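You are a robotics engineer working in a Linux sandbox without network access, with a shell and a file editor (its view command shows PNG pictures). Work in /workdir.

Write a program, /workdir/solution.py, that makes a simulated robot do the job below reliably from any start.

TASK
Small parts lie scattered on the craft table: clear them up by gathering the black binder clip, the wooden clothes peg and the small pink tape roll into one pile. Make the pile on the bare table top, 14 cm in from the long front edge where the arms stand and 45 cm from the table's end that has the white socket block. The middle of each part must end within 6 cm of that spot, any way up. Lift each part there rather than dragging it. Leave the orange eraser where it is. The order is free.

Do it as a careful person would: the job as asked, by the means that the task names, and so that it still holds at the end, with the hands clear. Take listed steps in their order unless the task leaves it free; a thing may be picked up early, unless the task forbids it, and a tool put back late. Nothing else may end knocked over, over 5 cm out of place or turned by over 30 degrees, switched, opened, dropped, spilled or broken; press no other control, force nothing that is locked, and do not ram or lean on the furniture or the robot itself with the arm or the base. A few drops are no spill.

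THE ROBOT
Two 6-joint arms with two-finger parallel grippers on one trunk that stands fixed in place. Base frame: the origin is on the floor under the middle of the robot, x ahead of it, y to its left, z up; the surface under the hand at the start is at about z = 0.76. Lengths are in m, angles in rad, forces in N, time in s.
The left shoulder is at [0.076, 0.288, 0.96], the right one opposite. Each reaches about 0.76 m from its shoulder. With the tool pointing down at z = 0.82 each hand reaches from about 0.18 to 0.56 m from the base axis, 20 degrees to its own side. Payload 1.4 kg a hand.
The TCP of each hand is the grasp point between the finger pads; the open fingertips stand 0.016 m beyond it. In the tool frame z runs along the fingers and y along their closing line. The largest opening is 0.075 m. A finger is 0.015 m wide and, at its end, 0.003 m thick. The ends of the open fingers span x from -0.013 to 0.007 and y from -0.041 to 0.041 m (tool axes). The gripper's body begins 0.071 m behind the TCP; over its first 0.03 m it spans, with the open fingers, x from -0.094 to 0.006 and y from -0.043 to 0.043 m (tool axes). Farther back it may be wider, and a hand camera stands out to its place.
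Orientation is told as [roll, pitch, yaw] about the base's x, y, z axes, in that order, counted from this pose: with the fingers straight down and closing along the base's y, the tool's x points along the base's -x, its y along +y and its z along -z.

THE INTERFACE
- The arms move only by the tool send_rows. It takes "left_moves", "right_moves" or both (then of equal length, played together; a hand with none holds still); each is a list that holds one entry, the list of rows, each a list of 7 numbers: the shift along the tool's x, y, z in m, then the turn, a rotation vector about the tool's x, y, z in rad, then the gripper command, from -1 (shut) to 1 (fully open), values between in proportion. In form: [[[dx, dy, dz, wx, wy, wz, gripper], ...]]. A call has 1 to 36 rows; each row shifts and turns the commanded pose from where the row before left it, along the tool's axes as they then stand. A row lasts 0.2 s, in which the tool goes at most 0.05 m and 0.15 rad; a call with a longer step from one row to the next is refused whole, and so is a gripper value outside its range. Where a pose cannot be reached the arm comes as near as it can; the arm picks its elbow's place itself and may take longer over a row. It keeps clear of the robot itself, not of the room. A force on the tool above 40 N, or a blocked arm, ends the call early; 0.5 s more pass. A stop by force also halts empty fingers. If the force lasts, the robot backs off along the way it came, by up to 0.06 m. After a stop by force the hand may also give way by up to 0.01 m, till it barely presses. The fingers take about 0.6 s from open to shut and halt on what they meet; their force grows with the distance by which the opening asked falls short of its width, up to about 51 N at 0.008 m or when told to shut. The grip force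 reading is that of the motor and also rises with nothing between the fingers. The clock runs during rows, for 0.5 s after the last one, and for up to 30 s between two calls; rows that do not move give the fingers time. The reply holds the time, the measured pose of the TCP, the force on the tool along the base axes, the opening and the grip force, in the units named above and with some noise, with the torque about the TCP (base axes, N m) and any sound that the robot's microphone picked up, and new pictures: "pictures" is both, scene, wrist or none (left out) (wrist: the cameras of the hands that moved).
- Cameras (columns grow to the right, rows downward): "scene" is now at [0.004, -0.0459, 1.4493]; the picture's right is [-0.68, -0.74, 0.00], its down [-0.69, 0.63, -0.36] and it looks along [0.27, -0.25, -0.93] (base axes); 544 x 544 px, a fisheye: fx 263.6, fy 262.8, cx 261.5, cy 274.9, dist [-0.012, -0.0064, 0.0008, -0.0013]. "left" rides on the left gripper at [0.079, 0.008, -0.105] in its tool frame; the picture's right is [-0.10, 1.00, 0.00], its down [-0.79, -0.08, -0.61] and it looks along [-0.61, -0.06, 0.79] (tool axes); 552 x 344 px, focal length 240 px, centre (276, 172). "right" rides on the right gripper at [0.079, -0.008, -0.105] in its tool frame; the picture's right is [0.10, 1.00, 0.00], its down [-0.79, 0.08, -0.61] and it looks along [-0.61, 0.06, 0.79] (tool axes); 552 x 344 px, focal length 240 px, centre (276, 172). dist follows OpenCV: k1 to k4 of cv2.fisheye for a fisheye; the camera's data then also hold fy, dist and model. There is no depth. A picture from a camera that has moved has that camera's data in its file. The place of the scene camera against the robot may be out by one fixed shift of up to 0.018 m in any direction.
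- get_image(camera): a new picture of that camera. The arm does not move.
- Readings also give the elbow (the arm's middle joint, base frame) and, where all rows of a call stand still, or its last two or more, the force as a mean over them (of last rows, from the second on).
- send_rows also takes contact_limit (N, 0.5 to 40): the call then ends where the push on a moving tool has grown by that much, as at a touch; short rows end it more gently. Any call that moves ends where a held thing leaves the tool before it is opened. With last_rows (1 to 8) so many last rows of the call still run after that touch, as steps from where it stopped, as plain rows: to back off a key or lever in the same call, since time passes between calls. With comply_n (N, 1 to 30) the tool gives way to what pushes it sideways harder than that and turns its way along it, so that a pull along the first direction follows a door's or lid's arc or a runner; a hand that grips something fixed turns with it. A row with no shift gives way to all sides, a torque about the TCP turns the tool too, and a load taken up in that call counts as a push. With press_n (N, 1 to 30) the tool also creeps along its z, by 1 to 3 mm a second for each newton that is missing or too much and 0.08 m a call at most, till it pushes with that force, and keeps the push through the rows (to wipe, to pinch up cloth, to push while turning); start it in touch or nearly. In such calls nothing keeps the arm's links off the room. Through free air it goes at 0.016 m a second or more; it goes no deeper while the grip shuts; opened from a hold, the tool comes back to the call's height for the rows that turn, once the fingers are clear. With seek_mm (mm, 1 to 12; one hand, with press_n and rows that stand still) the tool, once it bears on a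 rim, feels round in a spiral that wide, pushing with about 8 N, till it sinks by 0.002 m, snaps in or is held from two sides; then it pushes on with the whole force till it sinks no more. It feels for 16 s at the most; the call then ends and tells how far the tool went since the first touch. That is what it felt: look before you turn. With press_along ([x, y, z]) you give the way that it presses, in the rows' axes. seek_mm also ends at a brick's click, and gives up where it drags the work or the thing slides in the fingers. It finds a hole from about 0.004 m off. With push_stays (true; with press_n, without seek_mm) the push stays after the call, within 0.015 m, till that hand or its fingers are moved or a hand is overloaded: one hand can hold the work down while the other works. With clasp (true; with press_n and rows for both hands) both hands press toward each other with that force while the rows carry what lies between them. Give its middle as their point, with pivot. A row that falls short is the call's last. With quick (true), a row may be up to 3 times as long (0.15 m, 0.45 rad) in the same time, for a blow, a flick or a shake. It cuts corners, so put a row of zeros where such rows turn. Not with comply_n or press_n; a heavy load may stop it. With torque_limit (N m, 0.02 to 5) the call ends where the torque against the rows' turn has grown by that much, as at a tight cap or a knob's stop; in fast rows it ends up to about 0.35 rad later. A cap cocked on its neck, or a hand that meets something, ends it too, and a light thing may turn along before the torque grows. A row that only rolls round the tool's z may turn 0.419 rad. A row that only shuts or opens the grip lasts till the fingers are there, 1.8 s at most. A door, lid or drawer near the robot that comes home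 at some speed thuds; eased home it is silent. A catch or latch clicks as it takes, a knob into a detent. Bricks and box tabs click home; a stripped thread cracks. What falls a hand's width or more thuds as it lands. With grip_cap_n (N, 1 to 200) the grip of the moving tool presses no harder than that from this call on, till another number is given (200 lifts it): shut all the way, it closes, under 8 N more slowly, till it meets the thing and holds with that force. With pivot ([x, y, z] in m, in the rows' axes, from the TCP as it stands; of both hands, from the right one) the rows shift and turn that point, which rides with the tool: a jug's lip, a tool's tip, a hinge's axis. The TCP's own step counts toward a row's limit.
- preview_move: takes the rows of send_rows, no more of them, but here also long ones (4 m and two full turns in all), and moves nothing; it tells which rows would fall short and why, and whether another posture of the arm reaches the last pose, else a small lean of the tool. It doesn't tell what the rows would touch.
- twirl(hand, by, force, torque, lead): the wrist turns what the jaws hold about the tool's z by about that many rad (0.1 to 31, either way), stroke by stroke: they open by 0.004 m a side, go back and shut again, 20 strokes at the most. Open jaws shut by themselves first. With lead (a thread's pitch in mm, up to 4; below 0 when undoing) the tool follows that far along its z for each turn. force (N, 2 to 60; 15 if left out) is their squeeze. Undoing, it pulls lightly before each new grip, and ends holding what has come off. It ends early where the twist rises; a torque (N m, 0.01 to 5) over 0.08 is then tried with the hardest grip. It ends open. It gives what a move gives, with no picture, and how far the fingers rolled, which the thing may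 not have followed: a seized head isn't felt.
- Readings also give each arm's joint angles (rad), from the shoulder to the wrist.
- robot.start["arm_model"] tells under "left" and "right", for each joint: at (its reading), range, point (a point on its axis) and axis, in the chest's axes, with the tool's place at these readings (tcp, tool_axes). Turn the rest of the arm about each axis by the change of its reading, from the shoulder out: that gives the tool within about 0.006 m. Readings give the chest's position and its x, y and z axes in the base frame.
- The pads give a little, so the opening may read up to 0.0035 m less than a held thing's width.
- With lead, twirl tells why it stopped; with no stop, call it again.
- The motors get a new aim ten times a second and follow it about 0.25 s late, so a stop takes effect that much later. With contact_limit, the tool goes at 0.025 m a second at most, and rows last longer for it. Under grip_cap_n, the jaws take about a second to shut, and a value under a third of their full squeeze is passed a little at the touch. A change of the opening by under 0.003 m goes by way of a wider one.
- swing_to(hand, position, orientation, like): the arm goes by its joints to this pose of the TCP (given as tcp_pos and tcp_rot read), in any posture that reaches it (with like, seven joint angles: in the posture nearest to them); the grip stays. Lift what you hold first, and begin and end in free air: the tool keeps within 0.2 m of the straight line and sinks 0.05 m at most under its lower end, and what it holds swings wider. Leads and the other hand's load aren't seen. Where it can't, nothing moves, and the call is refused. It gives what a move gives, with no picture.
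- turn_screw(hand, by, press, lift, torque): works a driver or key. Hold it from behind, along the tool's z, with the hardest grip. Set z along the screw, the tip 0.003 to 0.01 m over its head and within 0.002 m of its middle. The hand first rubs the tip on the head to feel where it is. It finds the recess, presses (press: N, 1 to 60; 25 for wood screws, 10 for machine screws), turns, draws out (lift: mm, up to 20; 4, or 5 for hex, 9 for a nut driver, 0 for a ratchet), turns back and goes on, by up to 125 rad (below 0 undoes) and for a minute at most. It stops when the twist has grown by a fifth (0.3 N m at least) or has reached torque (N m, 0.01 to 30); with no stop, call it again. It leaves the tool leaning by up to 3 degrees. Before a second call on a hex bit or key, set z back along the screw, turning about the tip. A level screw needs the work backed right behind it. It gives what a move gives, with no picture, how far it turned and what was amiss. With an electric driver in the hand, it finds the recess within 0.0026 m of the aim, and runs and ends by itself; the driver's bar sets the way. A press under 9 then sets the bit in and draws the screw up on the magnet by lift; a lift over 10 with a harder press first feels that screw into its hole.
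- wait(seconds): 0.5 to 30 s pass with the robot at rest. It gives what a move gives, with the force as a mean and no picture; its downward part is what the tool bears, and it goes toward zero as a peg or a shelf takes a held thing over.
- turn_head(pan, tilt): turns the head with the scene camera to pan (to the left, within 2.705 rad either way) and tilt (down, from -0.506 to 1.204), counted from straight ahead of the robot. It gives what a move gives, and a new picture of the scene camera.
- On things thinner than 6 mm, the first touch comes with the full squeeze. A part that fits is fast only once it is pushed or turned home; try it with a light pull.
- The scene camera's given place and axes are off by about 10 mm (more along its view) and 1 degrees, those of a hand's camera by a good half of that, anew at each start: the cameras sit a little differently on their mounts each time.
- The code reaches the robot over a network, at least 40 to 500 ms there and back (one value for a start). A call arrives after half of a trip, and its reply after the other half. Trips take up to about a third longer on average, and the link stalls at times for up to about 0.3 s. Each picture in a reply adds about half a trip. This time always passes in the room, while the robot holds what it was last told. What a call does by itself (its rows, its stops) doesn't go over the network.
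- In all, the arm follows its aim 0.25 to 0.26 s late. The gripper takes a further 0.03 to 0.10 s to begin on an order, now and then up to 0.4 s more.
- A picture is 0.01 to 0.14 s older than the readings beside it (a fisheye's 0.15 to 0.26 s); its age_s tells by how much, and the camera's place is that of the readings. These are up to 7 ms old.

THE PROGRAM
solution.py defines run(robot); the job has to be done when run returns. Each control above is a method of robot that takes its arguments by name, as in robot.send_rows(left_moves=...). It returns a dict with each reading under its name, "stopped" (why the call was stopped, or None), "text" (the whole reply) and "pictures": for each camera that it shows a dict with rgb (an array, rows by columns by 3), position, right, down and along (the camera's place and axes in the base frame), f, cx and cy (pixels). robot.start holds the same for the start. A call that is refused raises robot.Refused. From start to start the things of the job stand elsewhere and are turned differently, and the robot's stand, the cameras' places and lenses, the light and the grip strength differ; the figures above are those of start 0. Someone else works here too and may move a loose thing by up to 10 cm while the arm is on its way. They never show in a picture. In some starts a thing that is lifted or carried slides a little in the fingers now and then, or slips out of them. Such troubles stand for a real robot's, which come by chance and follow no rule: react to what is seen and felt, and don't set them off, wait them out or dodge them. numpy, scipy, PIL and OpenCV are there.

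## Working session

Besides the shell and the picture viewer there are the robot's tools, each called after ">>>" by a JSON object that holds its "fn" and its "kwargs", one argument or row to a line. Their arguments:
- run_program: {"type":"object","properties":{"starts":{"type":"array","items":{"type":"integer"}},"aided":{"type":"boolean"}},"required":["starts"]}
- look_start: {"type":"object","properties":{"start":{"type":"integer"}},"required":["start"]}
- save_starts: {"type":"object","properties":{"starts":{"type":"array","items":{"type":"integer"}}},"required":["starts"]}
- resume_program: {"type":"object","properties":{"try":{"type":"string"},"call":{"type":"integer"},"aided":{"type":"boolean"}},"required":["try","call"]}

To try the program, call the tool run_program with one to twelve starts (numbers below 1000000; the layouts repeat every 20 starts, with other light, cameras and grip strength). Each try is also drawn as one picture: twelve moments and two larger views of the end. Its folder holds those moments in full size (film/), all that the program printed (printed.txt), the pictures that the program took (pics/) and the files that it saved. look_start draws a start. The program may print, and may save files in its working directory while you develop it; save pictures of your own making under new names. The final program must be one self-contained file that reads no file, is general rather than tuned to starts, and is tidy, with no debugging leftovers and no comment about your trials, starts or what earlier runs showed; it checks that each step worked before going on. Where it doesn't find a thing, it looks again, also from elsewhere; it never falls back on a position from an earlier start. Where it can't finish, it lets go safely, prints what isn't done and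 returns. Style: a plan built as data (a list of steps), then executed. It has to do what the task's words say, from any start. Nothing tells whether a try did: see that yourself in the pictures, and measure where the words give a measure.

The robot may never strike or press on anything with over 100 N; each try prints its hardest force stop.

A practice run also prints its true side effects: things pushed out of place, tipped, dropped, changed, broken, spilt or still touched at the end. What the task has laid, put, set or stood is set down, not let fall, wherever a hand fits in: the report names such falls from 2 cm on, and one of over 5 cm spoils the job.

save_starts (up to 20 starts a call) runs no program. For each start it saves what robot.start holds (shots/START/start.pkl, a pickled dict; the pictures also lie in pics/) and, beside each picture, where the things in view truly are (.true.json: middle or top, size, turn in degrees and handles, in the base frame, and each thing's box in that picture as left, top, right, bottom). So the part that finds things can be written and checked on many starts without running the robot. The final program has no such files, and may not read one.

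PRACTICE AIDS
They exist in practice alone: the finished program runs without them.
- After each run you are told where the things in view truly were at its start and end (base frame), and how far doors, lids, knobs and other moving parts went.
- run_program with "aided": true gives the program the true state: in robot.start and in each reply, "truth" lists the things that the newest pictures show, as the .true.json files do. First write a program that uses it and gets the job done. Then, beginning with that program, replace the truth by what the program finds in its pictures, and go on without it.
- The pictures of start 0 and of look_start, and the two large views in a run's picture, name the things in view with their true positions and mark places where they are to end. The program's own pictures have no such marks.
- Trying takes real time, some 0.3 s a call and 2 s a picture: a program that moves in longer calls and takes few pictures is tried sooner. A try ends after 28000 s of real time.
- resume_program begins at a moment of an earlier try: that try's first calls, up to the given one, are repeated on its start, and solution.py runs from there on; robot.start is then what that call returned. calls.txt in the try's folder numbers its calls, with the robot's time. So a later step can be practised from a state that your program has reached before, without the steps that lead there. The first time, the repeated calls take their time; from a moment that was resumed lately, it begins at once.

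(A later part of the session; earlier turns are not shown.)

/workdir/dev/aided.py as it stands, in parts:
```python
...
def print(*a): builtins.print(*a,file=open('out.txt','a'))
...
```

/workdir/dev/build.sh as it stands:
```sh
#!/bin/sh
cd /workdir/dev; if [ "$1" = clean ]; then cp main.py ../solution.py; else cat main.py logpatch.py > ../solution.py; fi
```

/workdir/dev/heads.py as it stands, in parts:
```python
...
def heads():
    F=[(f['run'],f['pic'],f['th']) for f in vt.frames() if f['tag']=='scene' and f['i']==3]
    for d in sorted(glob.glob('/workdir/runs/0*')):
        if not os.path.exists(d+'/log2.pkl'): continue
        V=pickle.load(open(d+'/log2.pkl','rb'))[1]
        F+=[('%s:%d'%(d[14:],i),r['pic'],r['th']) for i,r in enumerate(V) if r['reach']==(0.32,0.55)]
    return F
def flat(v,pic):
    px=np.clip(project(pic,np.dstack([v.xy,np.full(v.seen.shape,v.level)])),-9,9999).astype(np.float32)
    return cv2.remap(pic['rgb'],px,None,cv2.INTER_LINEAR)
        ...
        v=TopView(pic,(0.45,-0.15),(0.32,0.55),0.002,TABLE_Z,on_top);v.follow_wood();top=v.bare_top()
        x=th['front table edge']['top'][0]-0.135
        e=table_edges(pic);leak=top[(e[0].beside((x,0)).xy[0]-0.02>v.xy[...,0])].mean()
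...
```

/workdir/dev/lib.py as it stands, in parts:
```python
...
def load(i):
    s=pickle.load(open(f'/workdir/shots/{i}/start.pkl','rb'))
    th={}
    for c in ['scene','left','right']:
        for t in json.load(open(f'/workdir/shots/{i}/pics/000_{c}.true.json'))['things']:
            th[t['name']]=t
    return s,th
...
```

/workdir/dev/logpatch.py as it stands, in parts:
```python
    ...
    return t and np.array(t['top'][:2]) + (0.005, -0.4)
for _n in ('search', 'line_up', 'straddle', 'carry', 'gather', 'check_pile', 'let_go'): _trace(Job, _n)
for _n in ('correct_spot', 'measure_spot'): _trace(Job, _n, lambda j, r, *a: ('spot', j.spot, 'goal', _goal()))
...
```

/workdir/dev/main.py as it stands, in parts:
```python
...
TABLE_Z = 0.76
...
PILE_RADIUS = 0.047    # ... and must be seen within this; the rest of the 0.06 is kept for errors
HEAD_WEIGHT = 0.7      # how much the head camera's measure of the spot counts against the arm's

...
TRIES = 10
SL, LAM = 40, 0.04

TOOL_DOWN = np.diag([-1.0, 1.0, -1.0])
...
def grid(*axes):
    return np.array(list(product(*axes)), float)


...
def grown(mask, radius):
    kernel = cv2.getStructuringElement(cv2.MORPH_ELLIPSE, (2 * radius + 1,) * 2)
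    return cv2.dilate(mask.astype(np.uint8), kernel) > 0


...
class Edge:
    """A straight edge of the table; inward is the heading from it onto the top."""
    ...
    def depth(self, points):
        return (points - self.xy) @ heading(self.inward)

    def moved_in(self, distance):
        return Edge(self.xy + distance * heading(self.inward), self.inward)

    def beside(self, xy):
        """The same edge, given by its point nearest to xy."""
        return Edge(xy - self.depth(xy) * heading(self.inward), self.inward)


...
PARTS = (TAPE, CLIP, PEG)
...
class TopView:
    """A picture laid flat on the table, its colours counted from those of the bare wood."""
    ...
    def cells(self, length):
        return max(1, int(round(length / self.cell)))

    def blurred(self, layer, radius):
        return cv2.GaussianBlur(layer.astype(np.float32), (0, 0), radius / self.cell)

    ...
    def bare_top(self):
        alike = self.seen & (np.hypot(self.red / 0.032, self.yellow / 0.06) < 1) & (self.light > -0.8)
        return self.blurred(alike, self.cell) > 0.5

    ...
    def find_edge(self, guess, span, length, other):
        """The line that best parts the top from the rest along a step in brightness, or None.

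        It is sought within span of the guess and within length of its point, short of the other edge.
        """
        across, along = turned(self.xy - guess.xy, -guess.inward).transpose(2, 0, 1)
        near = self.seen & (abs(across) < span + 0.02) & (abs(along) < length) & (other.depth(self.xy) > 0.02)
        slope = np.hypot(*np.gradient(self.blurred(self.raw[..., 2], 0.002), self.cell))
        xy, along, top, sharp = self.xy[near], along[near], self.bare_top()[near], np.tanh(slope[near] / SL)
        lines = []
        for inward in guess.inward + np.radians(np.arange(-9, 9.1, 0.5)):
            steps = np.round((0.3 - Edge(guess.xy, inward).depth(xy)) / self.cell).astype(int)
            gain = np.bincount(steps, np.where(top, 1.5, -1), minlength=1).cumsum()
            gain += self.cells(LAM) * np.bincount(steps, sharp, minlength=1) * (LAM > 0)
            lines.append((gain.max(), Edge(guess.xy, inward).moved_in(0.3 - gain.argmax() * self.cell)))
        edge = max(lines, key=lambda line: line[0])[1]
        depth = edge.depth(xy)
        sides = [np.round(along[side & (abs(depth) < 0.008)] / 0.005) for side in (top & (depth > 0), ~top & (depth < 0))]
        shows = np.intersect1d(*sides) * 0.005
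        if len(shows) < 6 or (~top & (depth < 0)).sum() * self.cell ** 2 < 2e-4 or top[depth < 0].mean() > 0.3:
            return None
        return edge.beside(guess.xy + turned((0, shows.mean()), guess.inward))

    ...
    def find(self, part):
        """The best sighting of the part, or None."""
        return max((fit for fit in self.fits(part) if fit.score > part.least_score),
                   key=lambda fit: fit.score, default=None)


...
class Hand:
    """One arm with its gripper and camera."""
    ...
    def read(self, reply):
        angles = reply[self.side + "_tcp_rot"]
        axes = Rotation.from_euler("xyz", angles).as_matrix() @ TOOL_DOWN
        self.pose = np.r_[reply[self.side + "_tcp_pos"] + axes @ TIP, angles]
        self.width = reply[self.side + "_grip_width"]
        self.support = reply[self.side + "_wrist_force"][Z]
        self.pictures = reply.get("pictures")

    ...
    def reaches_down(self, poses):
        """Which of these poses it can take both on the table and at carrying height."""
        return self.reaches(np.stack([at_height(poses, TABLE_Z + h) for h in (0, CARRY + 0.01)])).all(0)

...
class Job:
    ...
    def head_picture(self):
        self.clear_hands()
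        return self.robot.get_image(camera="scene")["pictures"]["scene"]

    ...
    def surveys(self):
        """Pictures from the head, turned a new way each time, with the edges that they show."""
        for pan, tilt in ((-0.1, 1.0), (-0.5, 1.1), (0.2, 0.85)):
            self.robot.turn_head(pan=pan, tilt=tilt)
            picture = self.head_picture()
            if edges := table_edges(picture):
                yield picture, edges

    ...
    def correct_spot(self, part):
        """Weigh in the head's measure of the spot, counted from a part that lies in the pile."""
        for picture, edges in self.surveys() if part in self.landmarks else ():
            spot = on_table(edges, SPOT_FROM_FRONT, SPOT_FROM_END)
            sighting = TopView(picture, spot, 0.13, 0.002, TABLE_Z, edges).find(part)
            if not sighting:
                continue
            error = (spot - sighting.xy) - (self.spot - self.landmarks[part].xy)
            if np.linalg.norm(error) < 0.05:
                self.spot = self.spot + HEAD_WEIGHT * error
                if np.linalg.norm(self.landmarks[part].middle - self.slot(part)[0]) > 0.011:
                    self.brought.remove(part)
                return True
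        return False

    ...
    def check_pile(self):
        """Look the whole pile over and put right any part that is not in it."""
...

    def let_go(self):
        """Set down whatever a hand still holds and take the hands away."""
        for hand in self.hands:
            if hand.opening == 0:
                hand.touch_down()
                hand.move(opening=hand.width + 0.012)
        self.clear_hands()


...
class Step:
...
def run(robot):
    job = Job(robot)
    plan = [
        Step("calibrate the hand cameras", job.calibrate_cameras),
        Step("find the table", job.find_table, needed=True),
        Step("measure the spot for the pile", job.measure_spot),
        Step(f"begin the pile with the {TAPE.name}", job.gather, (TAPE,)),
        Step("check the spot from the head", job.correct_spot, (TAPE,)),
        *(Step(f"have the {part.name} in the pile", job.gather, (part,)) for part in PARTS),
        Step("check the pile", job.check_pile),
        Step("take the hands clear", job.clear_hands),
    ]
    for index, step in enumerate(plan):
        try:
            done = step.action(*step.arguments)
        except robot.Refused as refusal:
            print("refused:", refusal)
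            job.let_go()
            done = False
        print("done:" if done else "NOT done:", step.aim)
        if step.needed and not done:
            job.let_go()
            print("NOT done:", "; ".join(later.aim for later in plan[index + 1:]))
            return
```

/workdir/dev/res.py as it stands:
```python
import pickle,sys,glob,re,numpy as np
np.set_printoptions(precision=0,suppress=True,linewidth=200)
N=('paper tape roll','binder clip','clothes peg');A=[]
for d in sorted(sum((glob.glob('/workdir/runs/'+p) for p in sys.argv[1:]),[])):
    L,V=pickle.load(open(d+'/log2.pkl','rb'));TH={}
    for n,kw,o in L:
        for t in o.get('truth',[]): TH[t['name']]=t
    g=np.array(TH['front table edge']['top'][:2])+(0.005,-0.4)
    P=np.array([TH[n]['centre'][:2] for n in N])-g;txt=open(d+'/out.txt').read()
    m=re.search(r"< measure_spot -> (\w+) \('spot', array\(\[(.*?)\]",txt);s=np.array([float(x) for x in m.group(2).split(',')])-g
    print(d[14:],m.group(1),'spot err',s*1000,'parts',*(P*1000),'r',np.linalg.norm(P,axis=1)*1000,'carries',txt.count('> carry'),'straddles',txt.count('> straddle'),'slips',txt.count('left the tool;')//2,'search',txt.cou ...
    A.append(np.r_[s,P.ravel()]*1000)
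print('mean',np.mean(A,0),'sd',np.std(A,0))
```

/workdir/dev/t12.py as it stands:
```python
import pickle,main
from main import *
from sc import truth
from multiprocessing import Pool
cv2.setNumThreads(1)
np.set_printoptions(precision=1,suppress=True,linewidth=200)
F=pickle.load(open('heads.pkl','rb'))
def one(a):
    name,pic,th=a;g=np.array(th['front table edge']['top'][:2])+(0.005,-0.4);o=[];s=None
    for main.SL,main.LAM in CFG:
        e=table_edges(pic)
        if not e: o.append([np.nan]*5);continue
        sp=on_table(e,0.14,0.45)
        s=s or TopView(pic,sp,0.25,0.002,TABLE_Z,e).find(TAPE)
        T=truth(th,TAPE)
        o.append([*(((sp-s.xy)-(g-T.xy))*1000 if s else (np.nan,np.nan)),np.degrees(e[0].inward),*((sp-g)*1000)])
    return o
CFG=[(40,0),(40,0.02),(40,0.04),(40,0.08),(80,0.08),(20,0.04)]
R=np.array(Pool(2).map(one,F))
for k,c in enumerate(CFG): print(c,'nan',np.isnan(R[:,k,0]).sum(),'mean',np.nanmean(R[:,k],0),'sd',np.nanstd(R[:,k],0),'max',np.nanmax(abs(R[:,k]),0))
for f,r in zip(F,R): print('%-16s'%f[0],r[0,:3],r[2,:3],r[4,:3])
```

```bash
cd /workdir/dev && cat > t13.py <<'E'
import pickle,main,glob,vt,sys
from main import *
from heads import flat
from multiprocessing import Pool
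cv2.setNumThreads(1)
np.set_printoptions(precision=1,suppress=True,linewidth=200)
def one(d):
    V=pickle.load(open(d+'/log2.pkl','rb'))[1];out=[]
    for i,r in enumerate(V):
        if r['cell']!=0.001: continue
        E=[Edge(*e).moved_in(-0.03) for e in r['edges0']];c=r['centre'];v=None
        g=np.array(r['th']['front table edge']['top'][:2])+(0.005,-0.4)-(0.14,0.45)
        for k in(0,1):
            if E[k].depth(c)>r['reach']+0.04: continue
            v=v or TopView(r['pic'],c,r['reach'],0.001,r['level'],[Edge(*e) for e in r['edges0']])
            o=[]
            for main.SL,main.LAM in((20,0),(20,0.03)):
                e=v.find_edge(E[k].beside(c),*((0.08,0.08) if r['reach']==0.12 else (0.06,r['reach'])),E[1-k])
                o.append(e)
            vis=(v.seen&(v.xy[...,k]<g[k]-0.025)).sum()>300
            im=flat(v,r['pic'])
            for e,col in zip(o,((255,0,0),(0,255,0))):
                if e: im[abs(e.depth(v.xy))<0.0006]=col
            im=cv2.resize(np.ascontiguousarray(im[::-1,::-1]),(240,240));cv2.putText(im,'%s:%d'%(d[14:],i),(3,12),0,0.45,(255,255,0),1)
            out.append((d[14:],i,k,r['reach'],vis,[(e.xy[k]-g[k])*1000 if e else np.nan for e in o],[np.degrees(e.inward-k*np.pi/2) if e else np.nan for e in o],im))
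    return out
R=sum(Pool(2).map(one,sorted(glob.glob('/workdir/runs/'+sys.argv[1]))),[])
for k in(0,1):
  for reach in(0.12,0.13,0.09):
    o=[r for r in R if r[2]==k and r[3]==reach]
    if not o: continue
    D=np.array([r[5] for r in o]);vis=np.array([r[4] for r in o])
    print(k,reach,len(o),'missed',np.isnan(D[vis]).sum(0),'found unseen',(~np.isnan(D[~vis])).sum(0),'mean',np.nanmean(D,0),'sd',np.nanstd(D,0),'max',np.nanmax(abs(D),0))
A=[r[7] for r in R if np.isnan(r[5][0])!=np.isnan(r[5][1]) or abs(r[5][0]-r[5][1])>4]
print(len(A));vt.grid(A[:24],6)
E
time python t13.py '00[89]_*' 2>&1 | grep -v -i warn
```

```text
0 0.12 72 missed [0 0] found unseen [1 1] mean [3.  2.8] sd [3.8 4. ] max [12.4 13.4]
0 0.13 278 missed [0 0] found unseen [18 14] mean [2.9 2.4] sd [5.7 5.7] max [25.2 25.6]
0 0.09 81 missed [0 0] found unseen [16 16] mean [3.7 3.2] sd [4.1 2.4] max [16.2  7.1]
1 0.12 37 missed [0 0] found unseen [0 0] mean [-1.9 -2. ] sd [5.5 5.9] max [15.3 15.3]
1 0.13 12 missed [0 0] found unseen [2 2] mean [14.9 14.7] sd [0.7 0.8] max [15.6 15.6]
12
real	0m16.400s
user	0m28.780s
sys	0m0.892s
```

View /workdir/pics/a.png

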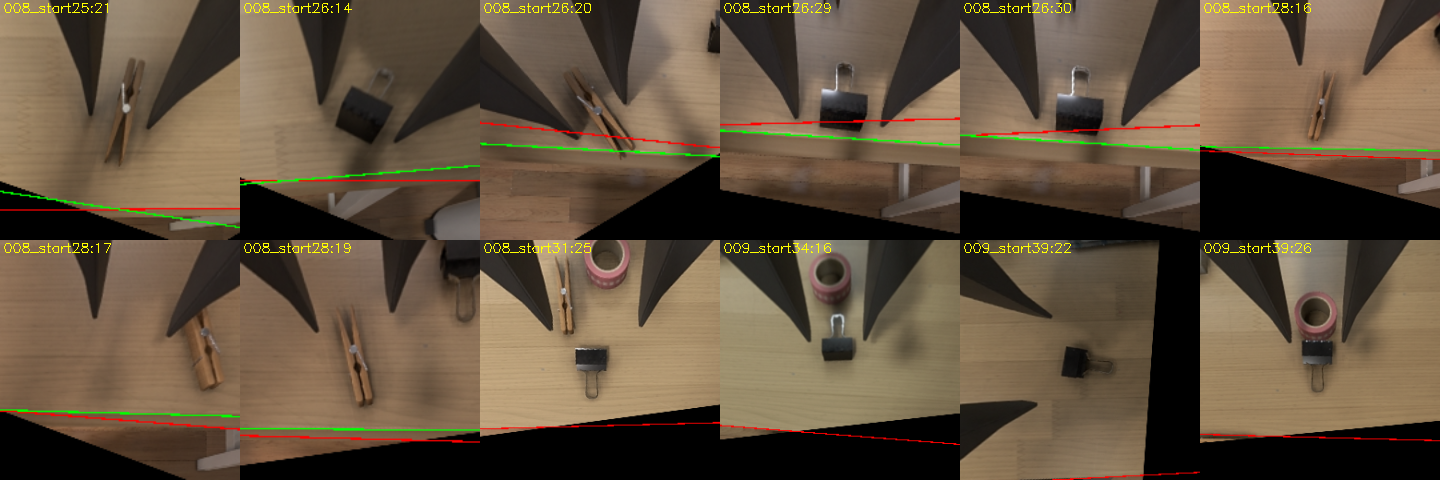

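```bash
cd /workdir/dev && python - <<'E'
s=open('main.py').read()
def rep(a,b):
    global s
    assert s.count(a)==1,(a,s.count(a)); s=s.replace(a,b)
rep('''        slope = np.hypot(*np.gradient(self.blurred(self.raw[..., 2], 0.002), self.cell))
        xy, along, top, sharp = self.xy[near], along[near], self.bare_top()[near], np.tanh(slope[near] / SL)
''','''        slope = np.hypot(*np.gradient(self.blurred(self.raw[..., 2], 0.002), self.cell))
        sharp = np.tanh(slope / SL) * ~grown(~self.seen, self.cells(0.004))
        xy, along, top, sharp = (layer[near] for layer in (self.xy, along, self.bare_top(), sharp))
''')
open('main.py','w').write(s)
E
python t13.py '00[89]_*' 2>&1 | grep -v -i warn; sed -i 's/^CFG=.*/CFG=[(20,0),(20,0.02),(20,0.03),(20,0.05),(30,0.03)]/' t12.py; python t12.py | head -5
```

```text
0 0.12 72 missed [0 0] found unseen [1 1] mean [3.  2.8] sd [3.8 4. ] max [12.4 13.4]
0 0.13 278 missed [0 0] found unseen [18 12] mean [2.9 2.7] sd [5.7 5.5] max [25.2 25.6]
0 0.09 81 missed [0 0] found unseen [16 16] mean [3.7 3.4] sd [4.1 2.6] max [16.2  8.1]
1 0.12 37 missed [0 0] found unseen [0 0] mean [-1.9 -2. ] sd [5.5 5.9] max [15.3 15.3]
1 0.13 12 missed [0 0] found unseen [2 2] mean [14.9 14.7] sd [0.7 0.8] max [15.6 15.6]
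14
(20, 0) nan 0 mean [-6.1 -0.   0.6  1.9 -0.9] sd [ 7.3 11.   1.8 13.7 18. ] max [35.  64.   9.  32.2 56.2]
(20, 0.02) nan 0 mean [-4.6  1.1  0.2  3.5  0.2] sd [ 5.   6.8  0.8 14.3 16.4] max [15.8 18.4  1.5 32.6 31.9]
(20, 0.03) nan 0 mean [-4.3  1.1  0.2  3.7  0.2] sd [ 5.   6.7  0.7 14.  16.3] max [15.8 18.4  1.5 31.6 31.9]
(20, 0.05) nan 0 mean [-4.2  1.   0.2  3.8  0.1] sd [ 5.1  6.7  0.7 13.9 16.3] max [15.8 18.4  1.5 31.6 31.9]
(30, 0.03) nan 0 mean [-4.3  0.9  0.2  3.8  0. ] sd [ 5.3  6.5  0.7 13.8 16.2] max [17.  16.4  1.5 31.6 31. ]
```

```bash
cd /workdir/dev && python - <<'E'
s=open('main.py').read()
def rep(a,b):
    global s
    assert s.count(a)==1,(a,s.count(a)); s=s.replace(a,b)
rep("SL, LAM = 40, 0.04\n","")
rep("np.tanh(slope / SL)","np.tanh(slope / 20)")
rep("self.cells(LAM) * np.bincount(steps, sharp, minlength=1) * (LAM > 0)","self.cells(0.03) * np.bincount(steps, sharp, minlength=1)")
rep("HEAD_WEIGHT = 0.7      # how much the head camera's measure of the spot counts against the arm's","HEAD_WEIGHTS = (0.5, 0.75)  # the head camera's share in the spot's x and y; the rest is the arm's")
rep("self.spot = self.spot + HEAD_WEIGHT * error","self.spot = self.spot + HEAD_WEIGHTS * error")
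open('main.py','w').write(s)
E
cd ..; sed -n '/> gather binder clip/,/< gather binder clip/p' runs/009_start36/out.txt | grep -v -E "view|find_edge" | cut -c1-210; sed -n '/< correct_spot/,/< gather tape/p' runs/009_start36/out.txt | grep -v -E "view|find_edge|None true" | cut -c1-210
```

```text
 117.0 > gather binder clip
 117.0 > line_up binder clip
 120.7     hover [ 0.396 -0.338] 0.07 -0.680678408277788 [0. 0.] 0.062 -> True ('right', array([ 0.397, -0.34 ,  0.827]), array([ -1.,  -0., -39.]))
 121.7     find binder clip <binder clip [ 0.384 -0.329] 324 s0.84> true <binder clip [ 0.389 -0.329] -36 s0.00> err [-5. -1.]
 123.4     hover [ 0.384 -0.329] 0.07 -0.6283185307179597 [0. 0.] 0.062 -> True ('right', array([ 0.383, -0.332,  0.828]), array([ -1.,   0., -37.]))
 124.4     find binder clip <binder clip [ 0.383 -0.328] 324 s0.82> true <binder clip [ 0.389 -0.329] -36 s0.00> err [-6.  1.]
 124.4 < line_up binder clip -> <right [ 0.383 -0.328  0.76 ] [  0.   0. -36.] o0.062> 
 124.4 > straddle binder clip <right [ 0.383 -0.328  0.76 ] [  0.   0. -36.] o0.062>
 127.7     find binder clip <binder clip [ 0.385 -0.327] 324 s0.90> true <binder clip [ 0.389 -0.329] -36 s0.00> err [-4.  1.]
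 133.0     touch_down -> True ('right', array([ 0.387, -0.327,  0.76 ]), 'aim', array([ 0.384, -0.324]), 0.0623)
 134.1     find binder clip <binder clip [ 0.391 -0.328] 324 s0.85> true <binder clip [ 0.389 -0.329] -36 s0.00> err [2. 0.]
 134.1 < straddle binder clip <right [ 0.383 -0.328  0.76 ] [  0.   0. -36.] o0.062> -> <binder clip [0.004 0.   ] 0 s0.00> 
 134.1 > carry <binder clip [0.004 0.   ] 0 s0.00>
 142.6 > look_at_pile
 143.6     find tape roll <tape roll [ 0.482 -0.08 ] 0 s0.38> true <tape roll [ 0.489 -0.069] -45 s0.00> err [ -7. -11.]
 143.6     find binder clip <binder clip [ 0.457 -0.119] 182 s0.56> true <binder clip [ 0.44  -0.116] 0 s0.00> err [17. -3.]
 143.6     find clothes peg None true <clothes peg [0.455 0.191] 70 s0.00> err None
 143.6 < look_at_pile -> .. [-0.004 -0.004]
 150.0     touch_down -> True ('right', array([ 0.406, -0.078,  0.773]), 'aim', array([ 0.405, -0.078]), 0.0312)
 151.3 < carry <binder clip [0.004 0.   ] 0 s0.00> -> None 
 152.7 > piled
 152.7 > look_at_pile
 153.8     find tape roll <tape roll [ 0.47  -0.077] 0 s0.43> true <tape roll [ 0.489 -0.069] -45 s0.00> err [-19.  -8.]
 153.8     find binder clip <binder clip [ 0.399 -0.08 ] 9 s0.71> true <binder clip [ 0.406 -0.072] 1 s0.00> err [-7. -7.]
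 153.8     find clothes peg None true <clothes peg [0.455 0.191] 70 s0.00> err None
 153.8 < look_at_pile -> .. [-0.015 -0.001]
 153.8 < piled -> .. ['tape roll', 'binder clip']
 153.8 < gather binder clip -> True 
  82.3 < correct_spot tape roll -> True ('spot', array([ 0.461, -0.06 ]), 'goal', array([ 0.47, -0.05]))
  82.3 > gather tape roll
  82.3 > line_up tape roll
  86.6     hover [ 0.498 -0.061] 0.07 0.4990585882740738 [ 0.    -0.175] 0.073 -> True ('right', array([ 0.499, -0.06 ,  0.837]), array([  0., -11.,  29.]))
  87.6     find tape roll <tape roll [ 0.496 -0.066] 0 s0.73> true <tape roll [ 0.499 -0.057] -19 s0.00> err [-3. -9.]
  87.6 < line_up tape roll -> <right [ 0.496 -0.066  0.76 ] [ 0. -5. 28.] o0.073> 
  87.6 > straddle tape roll <right [ 0.496 -0.066  0.76 ] [ 0. -5. 28.] o0.073>
  91.0     find tape roll <tape roll [ 0.498 -0.066] 0 s0.66> true <tape roll [ 0.499 -0.057] -19 s0.00> err [-1. -9.]
  97.2     touch_down -> True ('right', array([ 0.498, -0.067,  0.762]), 'aim', array([ 0.498, -0.067]), 0.0747)
  98.3     find tape roll <tape roll [ 0.5   -0.063] 0 s0.64> true <tape roll [ 0.499 -0.057] -19 s0.00> err [ 1. -6.]
  98.3 < straddle tape roll <right [ 0.496 -0.066  0.76 ] [ 0. -5. 28.] o0.073> -> <tape roll [0.004 0.   ] 0 s0.00> 
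  98.3 > carry <tape roll [0.004 0.   ] 0 s0.00>
 105.9 > look_at_pile
 106.9     find tape roll <tape roll [ 0.466 -0.119] 0 s0.26> true <tape roll [ 0.454 -0.115] -45 s0.00> err [12. -4.]
 106.9 < look_at_pile -> .. [0. 0.]
 113.1     touch_down -> True ('right', array([ 0.485, -0.074,  0.763]), 'aim', array([ 0.485, -0.074]), 0.0424)
 114.3 < carry <tape roll [0.004 0.   ] 0 s0.00> -> None 
 116.0 > piled
 116.0 > look_at_pile
 117.0     find tape roll <tape roll [ 0.485 -0.076] 0 s0.66> true <tape roll [ 0.489 -0.069] -45 s0.00> err [-4. -7.]
 117.0 < look_at_pile -> .. [0. 0.]
 117.0 < piled -> .. ['tape roll']
 117.0 < gather tape roll -> True 
```

```bash
cd /workdir; for s in 37 40; do echo == $s; grep -E "straddle|line_up|search|gather|find .* None true <(tape|binder|clothes).*XX|!!" runs/009_start$s/out.txt | grep -v " > " | cut -c1-200; done; echo == 21;  sed -n '/> gather tape/,/> gather binder/p' runs/009_start21/out.txt | grep -v -E "view|find_edge|None true" | cut -c1-210
```

```text
== 37
  39.1 < search tape roll -> True 
  45.1 < line_up tape roll -> <right [ 0.495 -0.085  0.76 ] [ 0. -5. 26.] o0.073> 
  48.1 < straddle tape roll <right [ 0.495 -0.085  0.76 ] [ 0. -5. 26.] o0.073> -> None 
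  52.4 < line_up tape roll -> <right [ 0.511 -0.162  0.76 ] [ 0.  0. 17.] o0.073> 
  62.4 < straddle tape roll <right [ 0.511 -0.162  0.76 ] [ 0.  0. 17.] o0.073> -> <tape roll [-0.004  0.   ] 0 s0.00> 
  79.9 < gather tape roll -> True 
  91.0 < line_up tape roll -> <right [ 0.459 -0.017  0.76 ] [ 0. -5. 35.] o0.073> 
  99.6 < straddle tape roll <right [ 0.459 -0.017  0.76 ] [ 0. -5. 35.] o0.073> -> <tape roll [0.002 0.   ] 0 s0.00> 
 116.8 < gather tape roll -> True 
 120.9 < line_up binder clip -> <right [ 0.413 -0.193  0.76 ] [ 0.  0. 45.] o0.062> 
 131.6 < straddle binder clip <right [ 0.413 -0.193  0.76 ] [ 0.  0. 45.] o0.062> -> <binder clip [0.004 0.   ] 0 s0.00> 
 149.9 < gather binder clip -> True 
 161.4 < line_up clothes peg -> <left [0.376 0.12  0.76 ] [  0.   0. -71.] o0.042> 
 171.4 < straddle clothes peg <left [0.376 0.12  0.76 ] [  0.   0. -71.] o0.042> -> <clothes peg [-0.001  0.   ] 180 s0.00> 
 190.7 < gather clothes peg -> True 
== 40
  40.1 < search tape roll -> True 
  48.8 < line_up tape roll -> <right [ 0.44  -0.153  0.76 ] [ 0.  0. 21.] o0.073> 
  51.9 < straddle tape roll <right [ 0.44  -0.153  0.76 ] [ 0.  0. 21.] o0.073> -> None 
  56.3 < line_up tape roll -> <right [ 0.501 -0.09   0.76 ] [ 0. -5. 25.] o0.073> 
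  66.9 < straddle tape roll <right [ 0.501 -0.09   0.76 ] [ 0. -5. 25.] o0.073> -> <tape roll [-0.002 -0.   ] 0 s0.00> 
  85.7 < gather tape roll -> True 
  95.9 < line_up tape roll -> <right [ 0.452 -0.065  0.76 ] [ 0.  0. 31.] o0.073> 
 106.5 < straddle tape roll <right [ 0.452 -0.065  0.76 ] [ 0.  0. 31.] o0.073> -> <tape roll [ 0.002 -0.   ] 0 s0.00> 
 125.1 < gather tape roll -> True 
 132.6 < line_up binder clip -> <right [ 0.328 -0.27   0.76 ] [  0.   0. -56.] o0.062> 
 142.5 < straddle binder clip <right [ 0.328 -0.27   0.76 ] [  0.   0. -56.] o0.062> -> <binder clip [ 0.003 -0.   ] 0 s0.00> 
 162.6 < gather binder clip -> True 
 170.9 < search clothes peg -> True 
 175.2 < line_up clothes peg -> <left [0.308 0.165 0.76 ] [ 0. -5. 49.] o0.042> 
 184.6 < straddle clothes peg <left [0.308 0.165 0.76 ] [ 0. -5. 49.] o0.042> -> <clothes peg [0.001 0.   ] 0 s0.00> 
 203.5 < gather clothes peg -> True 
== 21
  43.0 > gather tape roll
  43.0 > line_up tape roll
  43.0 > search tape roll
  46.7     hover [ 0.27 -0.42] 0.2 -> True ('right', array([ 0.267, -0.419,  0.957]), array([ 0.,  1., -0.]))
  46.7     find tape roll <tape roll [ 0.624 -0.051] 0 s0.29> true <tape roll [ 0.621 -0.031] -108 s0.00> err [  3. -20.]
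  46.7     find binder clip <binder clip [ 0.532 -0.285] 313 s0.62> true <binder clip [ 0.525 -0.258] -47 s0.00> err [  7. -26.]
  46.7     find clothes peg <clothes peg [0.45  0.087] 52 s0.39> true <clothes peg [0.455 0.105] 54 s0.00> err [ -5. -18.]
  46.7 < search tape roll -> True 
  52.9     hover [ 0.629 -0.048] 0.07 0.41655919551329706 [ 0.    -0.611] 0.073 -> True ('right', array([ 0.631, -0.053,  0.834]), array([  0., -36.,  23.]))
  54.0     find tape roll <tape roll [0.611 0.039] 0 s0.35> true <tape roll [0.601 0.026] -113 s0.00> err [10. 13.]
  59.0     hover [ 0.27 -0.42] 0.2 -> True ('right', array([ 0.271, -0.42 ,  0.957]), array([ 0.,  1., -0.]))
  63.2     hover [0.615 0.037] 0.07 -0.4423219131040332 [ 0.    -0.524] 0.073 -> True ('left', array([0.615, 0.035, 0.835]), array([ -0., -36., -25.]))
  64.3     find tape roll <tape roll [0.606 0.018] 0 s0.70> true <tape roll [0.601 0.026] -113 s0.00> err [ 5. -8.]
  66.2     hover [0.61  0.015] 0.07 -0.4768583758041676 [ 0.    -0.611] 0.073 -> True ('left', array([0.61 , 0.014, 0.835]), array([ -0., -36., -27.]))
  67.4     find tape roll <tape roll [0.604 0.018] 0 s0.71> true <tape roll [0.601 0.026] -113 s0.00> err [ 3. -8.]
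  67.4 < line_up tape roll -> <left [0.609 0.016 0.76 ] [  0. -35. -27.] o0.073> 
  67.4 > straddle tape roll <left [0.609 0.016 0.76 ] [  0. -35. -27.] o0.073>
  70.7     find tape roll <tape roll [0.604 0.02 ] 0 s0.68> true <tape roll [0.601 0.026] -113 s0.00> err [ 3. -6.]
  76.1     touch_down -> True ('left', array([0.609, 0.018, 0.768]), 'aim', array([0.608, 0.019]), 0.0752)
  77.3     find tape roll <tape roll [0.596 0.028] 0 s0.67> true <tape roll [0.601 0.026] -113 s0.00> err [-5.  2.]
  84.1     touch_down -> True ('left', array([0.606, 0.023, 0.767]), 'aim', array([0.6  , 0.027]), 0.0752)
  85.2     find tape roll <tape roll [0.598 0.026] 0 s0.67> true <tape roll [0.601 0.026] -113 s0.00> err [-3.  0.]
  85.2 < straddle tape roll <left [0.609 0.016 0.76 ] [  0. -35. -27.] o0.073> -> <tape roll [-0.008 -0.   ] 0 s0.00> 
  85.2 > carry <tape roll [-0.008 -0.   ] 0 s0.00>
  92.5 > look_at_pile
  93.6     find clothes peg <clothes peg [0.449 0.092] 54 s0.33> true <clothes peg [0.455 0.105] 54 s0.00> err [ -6. -13.]
  93.6 < look_at_pile -> .. [0. 0.]
 101.3     touch_down -> True ('left', array([ 0.566, -0.018,  0.767]), 'aim', array([ 0.562, -0.016]), 0.0423)
 102.7 < carry <tape roll [-0.008 -0.   ] 0 s0.00> -> None 
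 104.2 > piled
 104.2 > look_at_pile
 105.3     find tape roll <tape roll [ 0.559 -0.015] 0 s0.57> true <tape roll [ 0.566 -0.012] -86 s0.00> err [-7. -3.]
 105.3 < look_at_pile -> .. [0. 0.]
 105.3 < piled -> .. ['tape roll']
 105.3 < gather tape roll -> True 
 105.3 > correct_spot tape roll
 111.8     hover [0.27 0.42] 0.2 -> True ('left', array([0.27 , 0.417, 0.958]), array([-0.,  0.,  0.]))
 111.8     find tape roll <tape roll [ 0.567 -0.031] 0 s0.36> true <tape roll [ 0.566 -0.012] -86 s0.00> err [  1. -19.]
 111.8 < correct_spot tape roll -> True ('spot', array([ 0.511, -0.01 ]), 'goal', array([0.52, 0.  ]))
 111.8 > gather tape roll
 111.8 > line_up tape roll
 117.0     hover [ 0.562 -0.013] 0.07 0.5191165271895923 [ 0.    -0.436] 0.073 -> True ('right', array([ 0.566, -0.017,  0.826]), array([  0., -25.,  29.]))
 118.1     find tape roll <tape roll [ 0.574 -0.   ] 0 s0.60> true <tape roll [ 0.566 -0.012] -86 s0.00> err [ 8. 12.]
 120.0     hover [0.577 0.002] 0.07 0.5285634568536065 [ 0.    -0.524] 0.073 -> True ('right', array([ 0.579, -0.004,  0.825]), array([  0., -30.,  30.]))
 121.1     find tape roll <tape roll [0.573 0.002] 0 s0.55> true <tape roll [ 0.566 -0.012] -86 s0.00> err [ 7. 14.]
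 121.1 < line_up tape roll -> <right [0.577 0.005 0.76 ] [  0. -30.  31.] o0.073> 
 121.1 > straddle tape roll <right [0.577 0.005 0.76 ] [  0. -30.  31.] o0.073>
 124.5     find tape roll <tape roll [0.571 0.001] 0 s0.61> true <tape roll [ 0.566 -0.012] -86 s0.00> err [ 5. 13.]
 130.0     touch_down -> True ('right', array([0.571, 0.003, 0.769]), 'aim', array([0.571, 0.006]), 0.075)
 131.2     find tape roll <tape roll [ 0.565 -0.004] 0 s0.60> true <tape roll [ 0.566 -0.012] -86 s0.00> err [-1.  8.]
 131.2 < straddle tape roll <right [0.577 0.005 0.76 ] [  0. -30.  31.] o0.073> -> <tape roll [-0.009 -0.   ] 0 s0.00> 
 131.2 > carry <tape roll [-0.009 -0.   ] 0 s0.00>
 138.4 > look_at_pile
 139.5     find tape roll <tape roll [ 0.541 -0.066] 0 s0.32> true <tape roll [ 0.505 -0.073] -114 s0.00> err [36.  7.]
 139.5 < look_at_pile -> .. [0. 0.]
 146.7     touch_down -> True ('right', array([ 0.549, -0.024,  0.77 ]), 'aim', array([ 0.548, -0.023]), 0.0424)
 148.0 < carry <tape roll [-0.009 -0.   ] 0 s0.00> -> None 
 149.5 > piled
 149.5 > look_at_pile
 150.6     find tape roll <tape roll [ 0.537 -0.025] 0 s0.70> true <tape roll [ 0.54  -0.032] -114 s0.00> err [-3.  7.]
 150.6 < look_at_pile -> .. [0. 0.]
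 150.6 < piled -> .. ['tape roll']
 150.6 < gather tape roll -> True 
 150.6 > gather binder clip
```

```bash
cd /workdir/dev && cat > t14.py <<'E'
import pickle,glob,os,numpy as np
from main import *
np.set_printoptions(precision=3,suppress=True,linewidth=200)
N=('paper tape roll','binder clip','clothes peg','eraser')
for d in sorted(glob.glob('/workdir/runs/0*')):
    if os.path.exists(d+'/log2.pkl'): L=[o for _,_,o in pickle.load(open(d+'/log2.pkl','rb'))[0]]
    elif os.path.exists(d+'/log.pkl'): L=[o[-1] for o in pickle.load(open(d+'/log.pkl','rb'))]
    else: continue
    last={};g=None
    for o in L:
        for t in o.get('truth',[]):
            if t['name']=='front table edge': g=np.array(t['top'][:2])+(0.005,-0.4)
    for o in L:
        for t in o.get('truth',[]):
            if t['name'] in N:
                c=np.array(t['centre'])
                if t['name'] in last and np.linalg.norm(c-last[t['name']])>0.02 and c[2]<0.772 and last[t['name']][2]<0.772 and np.linalg.norm(c[:2]-g)>0.06: print(d[14:],t['name'],last[t['name']][:2],'->',c[:2],'d',(c-last[t['name']])[:2],'rel goal',c[:2]-g,'shoulder dist %.3f'%min(np.hypot(c[0]-0.076,c[1]-s*0.288) for s in(1,-1)))
                last[t['name']]=c
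class R: start=pickle.load(open('/workdir/shots/0/start.pkl','rb'))
h=Hand(R,'right')
for lean in range(0,61,5):
    r=np.arange(0.3,0.8,0.005);P=np.array([(0.076+x*np.cos(.4),-0.288+x*np.sin(.4),0.76,0,-np.radians(lean),0.4) for x in r]);print(lean,r[h.reaches_down(P)].max().round(3),end='; ')
E
python t14.py
```

```text
003_start0 binder clip [ 0.333 -0.282] -> [ 0.325 -0.312] d [-0.008 -0.03 ] rel goal [-0.095 -0.262] shoulder dist 0.250
003_start0 binder clip [ 0.325 -0.312] -> [ 0.316 -0.342] d [-0.009 -0.03 ] rel goal [-0.104 -0.292] shoulder dist 0.246
004_start1 paper tape roll [ 0.621 -0.031] -> [ 0.64  -0.009] d [0.019 0.022] rel goal [ 0.12  -0.009] shoulder dist 0.629
004_start1 paper tape roll [ 0.64  -0.009] -> [0.66 0.01] d [0.02  0.019] rel goal [0.14 0.01] shoulder dist 0.647
004_start1 binder clip [ 0.536 -0.27 ] -> [ 0.549 -0.252] d [0.013 0.018] rel goal [ 0.029 -0.252] shoulder dist 0.474
004_start1 binder clip [ 0.532 -0.255] -> [ 0.548 -0.235] d [0.016 0.02 ] rel goal [ 0.028 -0.235] shoulder dist 0.475
004_start1 binder clip [ 0.534 -0.238] -> [ 0.547 -0.22 ] d [0.013 0.018] rel goal [ 0.027 -0.22 ] shoulder dist 0.476
004_start2 paper tape roll [ 0.514 -0.042] -> [ 0.528 -0.019] d [0.014 0.023] rel goal [ 0.058 -0.069] shoulder dist 0.526
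004_start2 paper tape roll [ 0.529 -0.02 ] -> [0.543 0.003] d [0.014 0.023] rel goal [ 0.073 -0.047] shoulder dist 0.547
004_start2 paper tape roll [0.545 0.   ] -> [0.561 0.024] d [0.016 0.024] rel goal [ 0.091 -0.026] shoulder dist 0.552
004_start2 binder clip [ 0.482 -0.118] -> [ 0.497 -0.101] d [0.015 0.017] rel goal [ 0.027 -0.151] shoulder dist 0.461
004_start2 binder clip [ 0.501 -0.102] -> [ 0.518 -0.084] d [0.017 0.018] rel goal [ 0.048 -0.134] shoulder dist 0.487
005_start2 binder clip [ 0.466 -0.133] -> [ 0.371 -0.141] d [-0.095 -0.008] rel goal [-0.099 -0.191] shoulder dist 0.330
005_start9 clothes peg [0.434 0.052] -> [0.504 0.061] d [0.07  0.009] rel goal [0.034 0.111] shoulder dist 0.484
006_start20 clothes peg [0.304 0.168] -> [0.354 0.192] d [0.05  0.024] rel goal [-0.066  0.242] shoulder dist 0.294
006_start4 paper tape roll [ 0.553 -0.205] -> [ 0.53  -0.164] d [-0.023  0.041] rel goal [ 0.06  -0.114] shoulder dist 0.471
006_start4 binder clip [ 0.457 -0.281] -> [ 0.443 -0.259] d [-0.014  0.022] rel goal [-0.027 -0.209] shoulder dist 0.368
006_start5 clothes peg [0.4   0.197] -> [0.395 0.137] d [-0.005 -0.06 ] rel goal [-0.075  0.137] shoulder dist 0.353
008_start23 binder clip [ 0.392 -0.18 ] -> [ 0.381 -0.265] d [-0.011 -0.085] rel goal [-0.089 -0.265] shoulder dist 0.306
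008_start24 paper tape roll [ 0.553 -0.205] -> [ 0.544 -0.15 ] d [-0.009  0.055] rel goal [ 0.074 -0.1  ] shoulder dist 0.488
008_start24 paper tape roll [ 0.544 -0.15 ] -> [ 0.537 -0.108] d [-0.007  0.042] rel goal [ 0.067 -0.058] shoulder dist 0.495
008_start26 binder clip [0.444 0.028] -> [0.368 0.062] d [-0.076  0.034] rel goal [-0.102  0.012] shoulder dist 0.369
008_start28 clothes peg [0.374 0.144] -> [0.383 0.085] d [ 0.009 -0.059] rel goal [-0.087  0.085] shoulder dist 0.368
008_start31 binder clip [ 0.4   -0.046] -> [ 0.337 -0.025] d [-0.063  0.021] rel goal [-0.083 -0.025] shoulder dist 0.371
009_start21 paper tape roll [ 0.621 -0.031] -> [0.601 0.026] d [-0.02   0.057] rel goal [0.081 0.026] shoulder dist 0.587
009_start34 binder clip [ 0.339 -0.207] -> [ 0.334 -0.256] d [-0.005 -0.049] rel goal [-0.086 -0.206] shoulder dist 0.260
009_start36 binder clip [ 0.403 -0.26 ] -> [ 0.402 -0.338] d [-0.001 -0.078] rel goal [-0.068 -0.288] shoulder dist 0.330
009_start37 paper tape roll [ 0.483 -0.098] -> [ 0.499 -0.171] d [ 0.016 -0.073] rel goal [ 0.079 -0.171] shoulder dist 0.439
009_start38 binder clip [ 0.357 -0.198] -> [ 0.328 -0.122] d [-0.029  0.076] rel goal [-0.092 -0.072] shoulder dist 0.302
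009_start40 paper tape roll [ 0.439 -0.155] -> [ 0.487 -0.107] d [0.048 0.048] rel goal [ 0.067 -0.057] shoulder dist 0.449
0 0.45; 5 0.475; 10 0.495; 15 0.52; 20 0.54; 25 0.565; 30 0.59; 35 0.61; 40 0.63; 45 0.655; 50 0.67; 55 0.69; 60 0.705; 
```

```bash
cd /workdir/dev && cat > t15.py <<'E'
import pickle,glob,os,numpy as np
np.set_printoptions(precision=3,suppress=True,linewidth=200)
N=('paper tape roll','binder clip','clothes peg','eraser')
for d in sorted(glob.glob('/workdir/runs/00[89]*')):
    L=pickle.load(open(d+'/log2.pkl','rb'))[0]
    last={};g=None
    for _,_,o in L:
        for t in o.get('truth',[]):
            if t['name']=='front table edge': g=np.array(t['top'][:2])+(0.005,-0.4)
    for i,(n,kw,o) in enumerate(L):
        for t in o.get('truth',[]):
            if t['name'] in N:
                c=np.array(t['centre'])
                if t['name'] in last and np.linalg.norm(c-last[t['name']][0])>0.02 and c[2]<0.772 and last[t['name']][0][2]<0.772 and np.linalg.norm(c[:2]-g)>0.06:
                    j=last[t['name']][1];print(d[14:],t['name'],last[t['name']][0][:2],'->',c[:2])
                    for _,k2,p in L[max(j,i-6):i+1]: s='left' if 'left_moves' in k2 else 'right';print('     ',p['time'],s,p[s+'_tcp_pos'],p[s+'_grip_width'],'dist %.3f'%np.linalg.norm(p[s+'_tcp_pos']-last[t['name']][0]))
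                last[t['name']]=c,i
E
python t15.py
```

```text
008_start23 binder clip [ 0.392 -0.18 ] -> [ 0.381 -0.265]
      32.0 right [0.4115, -0.4497, 0.8218] 0.0749 dist 0.276
      35.4 right [0.3274, -0.046, 0.8288] 0.0749 dist 0.161
008_start24 paper tape roll [ 0.553 -0.205] -> [ 0.544 -0.15 ]
      53.2 right [0.5446, -0.1867, 0.8508] 0.0752 dist 0.086
      55.2 right [0.5597, -0.2008, 0.8506] 0.0752 dist 0.084
008_start24 paper tape roll [ 0.544 -0.15 ] -> [ 0.537 -0.108]
      55.2 right [0.5597, -0.2008, 0.8506] 0.0752 dist 0.099
      56.4 right [0.5597, -0.2007, 0.8504] 0.0752 dist 0.099
008_start26 binder clip [0.444 0.028] -> [0.368 0.062]
      184.5 left [0.2672, 0.4196, 0.9738] 0.0748 dist 0.476
      188.7 right [0.4661, 0.0471, 0.8355] 0.0745 dist 0.074
008_start28 clothes peg [0.374 0.144] -> [0.383 0.085]
      127.1 left [0.3599, 0.1428, 0.8466] 0.0422 dist 0.084
      129.2 left [0.3706, 0.1422, 0.8096] 0.0422 dist 0.046
008_start31 binder clip [ 0.4   -0.046] -> [ 0.337 -0.025]
      197.9 left [0.2685, 0.4211, 0.9746] 0.0745 dist 0.527
      201.8 right [0.4237, -0.0161, 0.8337] 0.075 dist 0.076
009_start21 paper tape roll [ 0.621 -0.031] -> [0.601 0.026]Traceback (most recent call last):
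  File "/workdir/dev/t15.py", line 16, in <module>
    for _,k2,p in L[max(j,i-6):i+1]: s='left' if 'left_moves' in k2 else 'right';print('     ',p['time'],s,p[s+'_tcp_pos'],p[s+'_grip_width'],'dist %.3f'%np.linalg.norm(p[s+'_tcp_pos']-last[t['name']][0]))
                                                                                               ~^^^^^^^^
KeyError: 'time'
```

```bash
cd /workdir/dev && python - <<'E'
s=open('main.py').read()
def rep(a,b):
    global s
    assert s.count(a)==1,(a,s.count(a)); s=s.replace(a,b)
rep('''    def let_go(self):
''','''    def confirm_pile(self):
        """See from the head that the pile lies as the hands left it; in doubt, check it closely again."""
        done = False
        for picture, edges in self.surveys():
            view = TopView(picture, self.spot, 0.14, 0.002, TABLE_Z, edges)
            shifts = [sighting.xy - self.known[part].xy for part in self.landmarks
                      if (sighting := view.find(part))]
            if len(shifts) == len(PARTS) and np.ptp(shifts, axis=0).max() < 0.02:
                return True
            done = self.check_pile()
        return done

    def let_go(self):
''')
rep('''        Step("check the pile", job.check_pile),
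''','''        Step("check the pile from close by", job.check_pile),
        Step("confirm the pile from the head", job.confirm_pile),
''')
rep('''        for pan, tilt in ((-0.1, 1.0), (-0.5, 1.1), (0.2, 0.85)):
            self.robot.turn_head(pan=pan, tilt=tilt)
            picture = self.head_picture()
''','''        for pan, tilt in ((-0.1, 1.0), (-0.5, 1.1), (0.2, 0.85)):
            self.robot.turn_head(pan=pan, tilt=tilt)
            picture = self.head_picture()
''')
open('main.py','w').write(s)
s=open('logpatch.py').read()
rep("'check_pile', 'let_go'","'check_pile', 'confirm_pile', 'let_go'")
open('logpatch.py','w').write(s)
s=open('res.py').read()
rep('r"< measure_spot ->','r"< correct_spot tape roll ->')
rep("'t',L[-1]","'checks',txt.count('> check_pile'),'t',L[-1]")
open('res.py','w').write(s)
E
sh build.sh && python -c "import sys; sys.path.insert(0,'/workdir'); import solution" && echo ok
```

```text
ok
```

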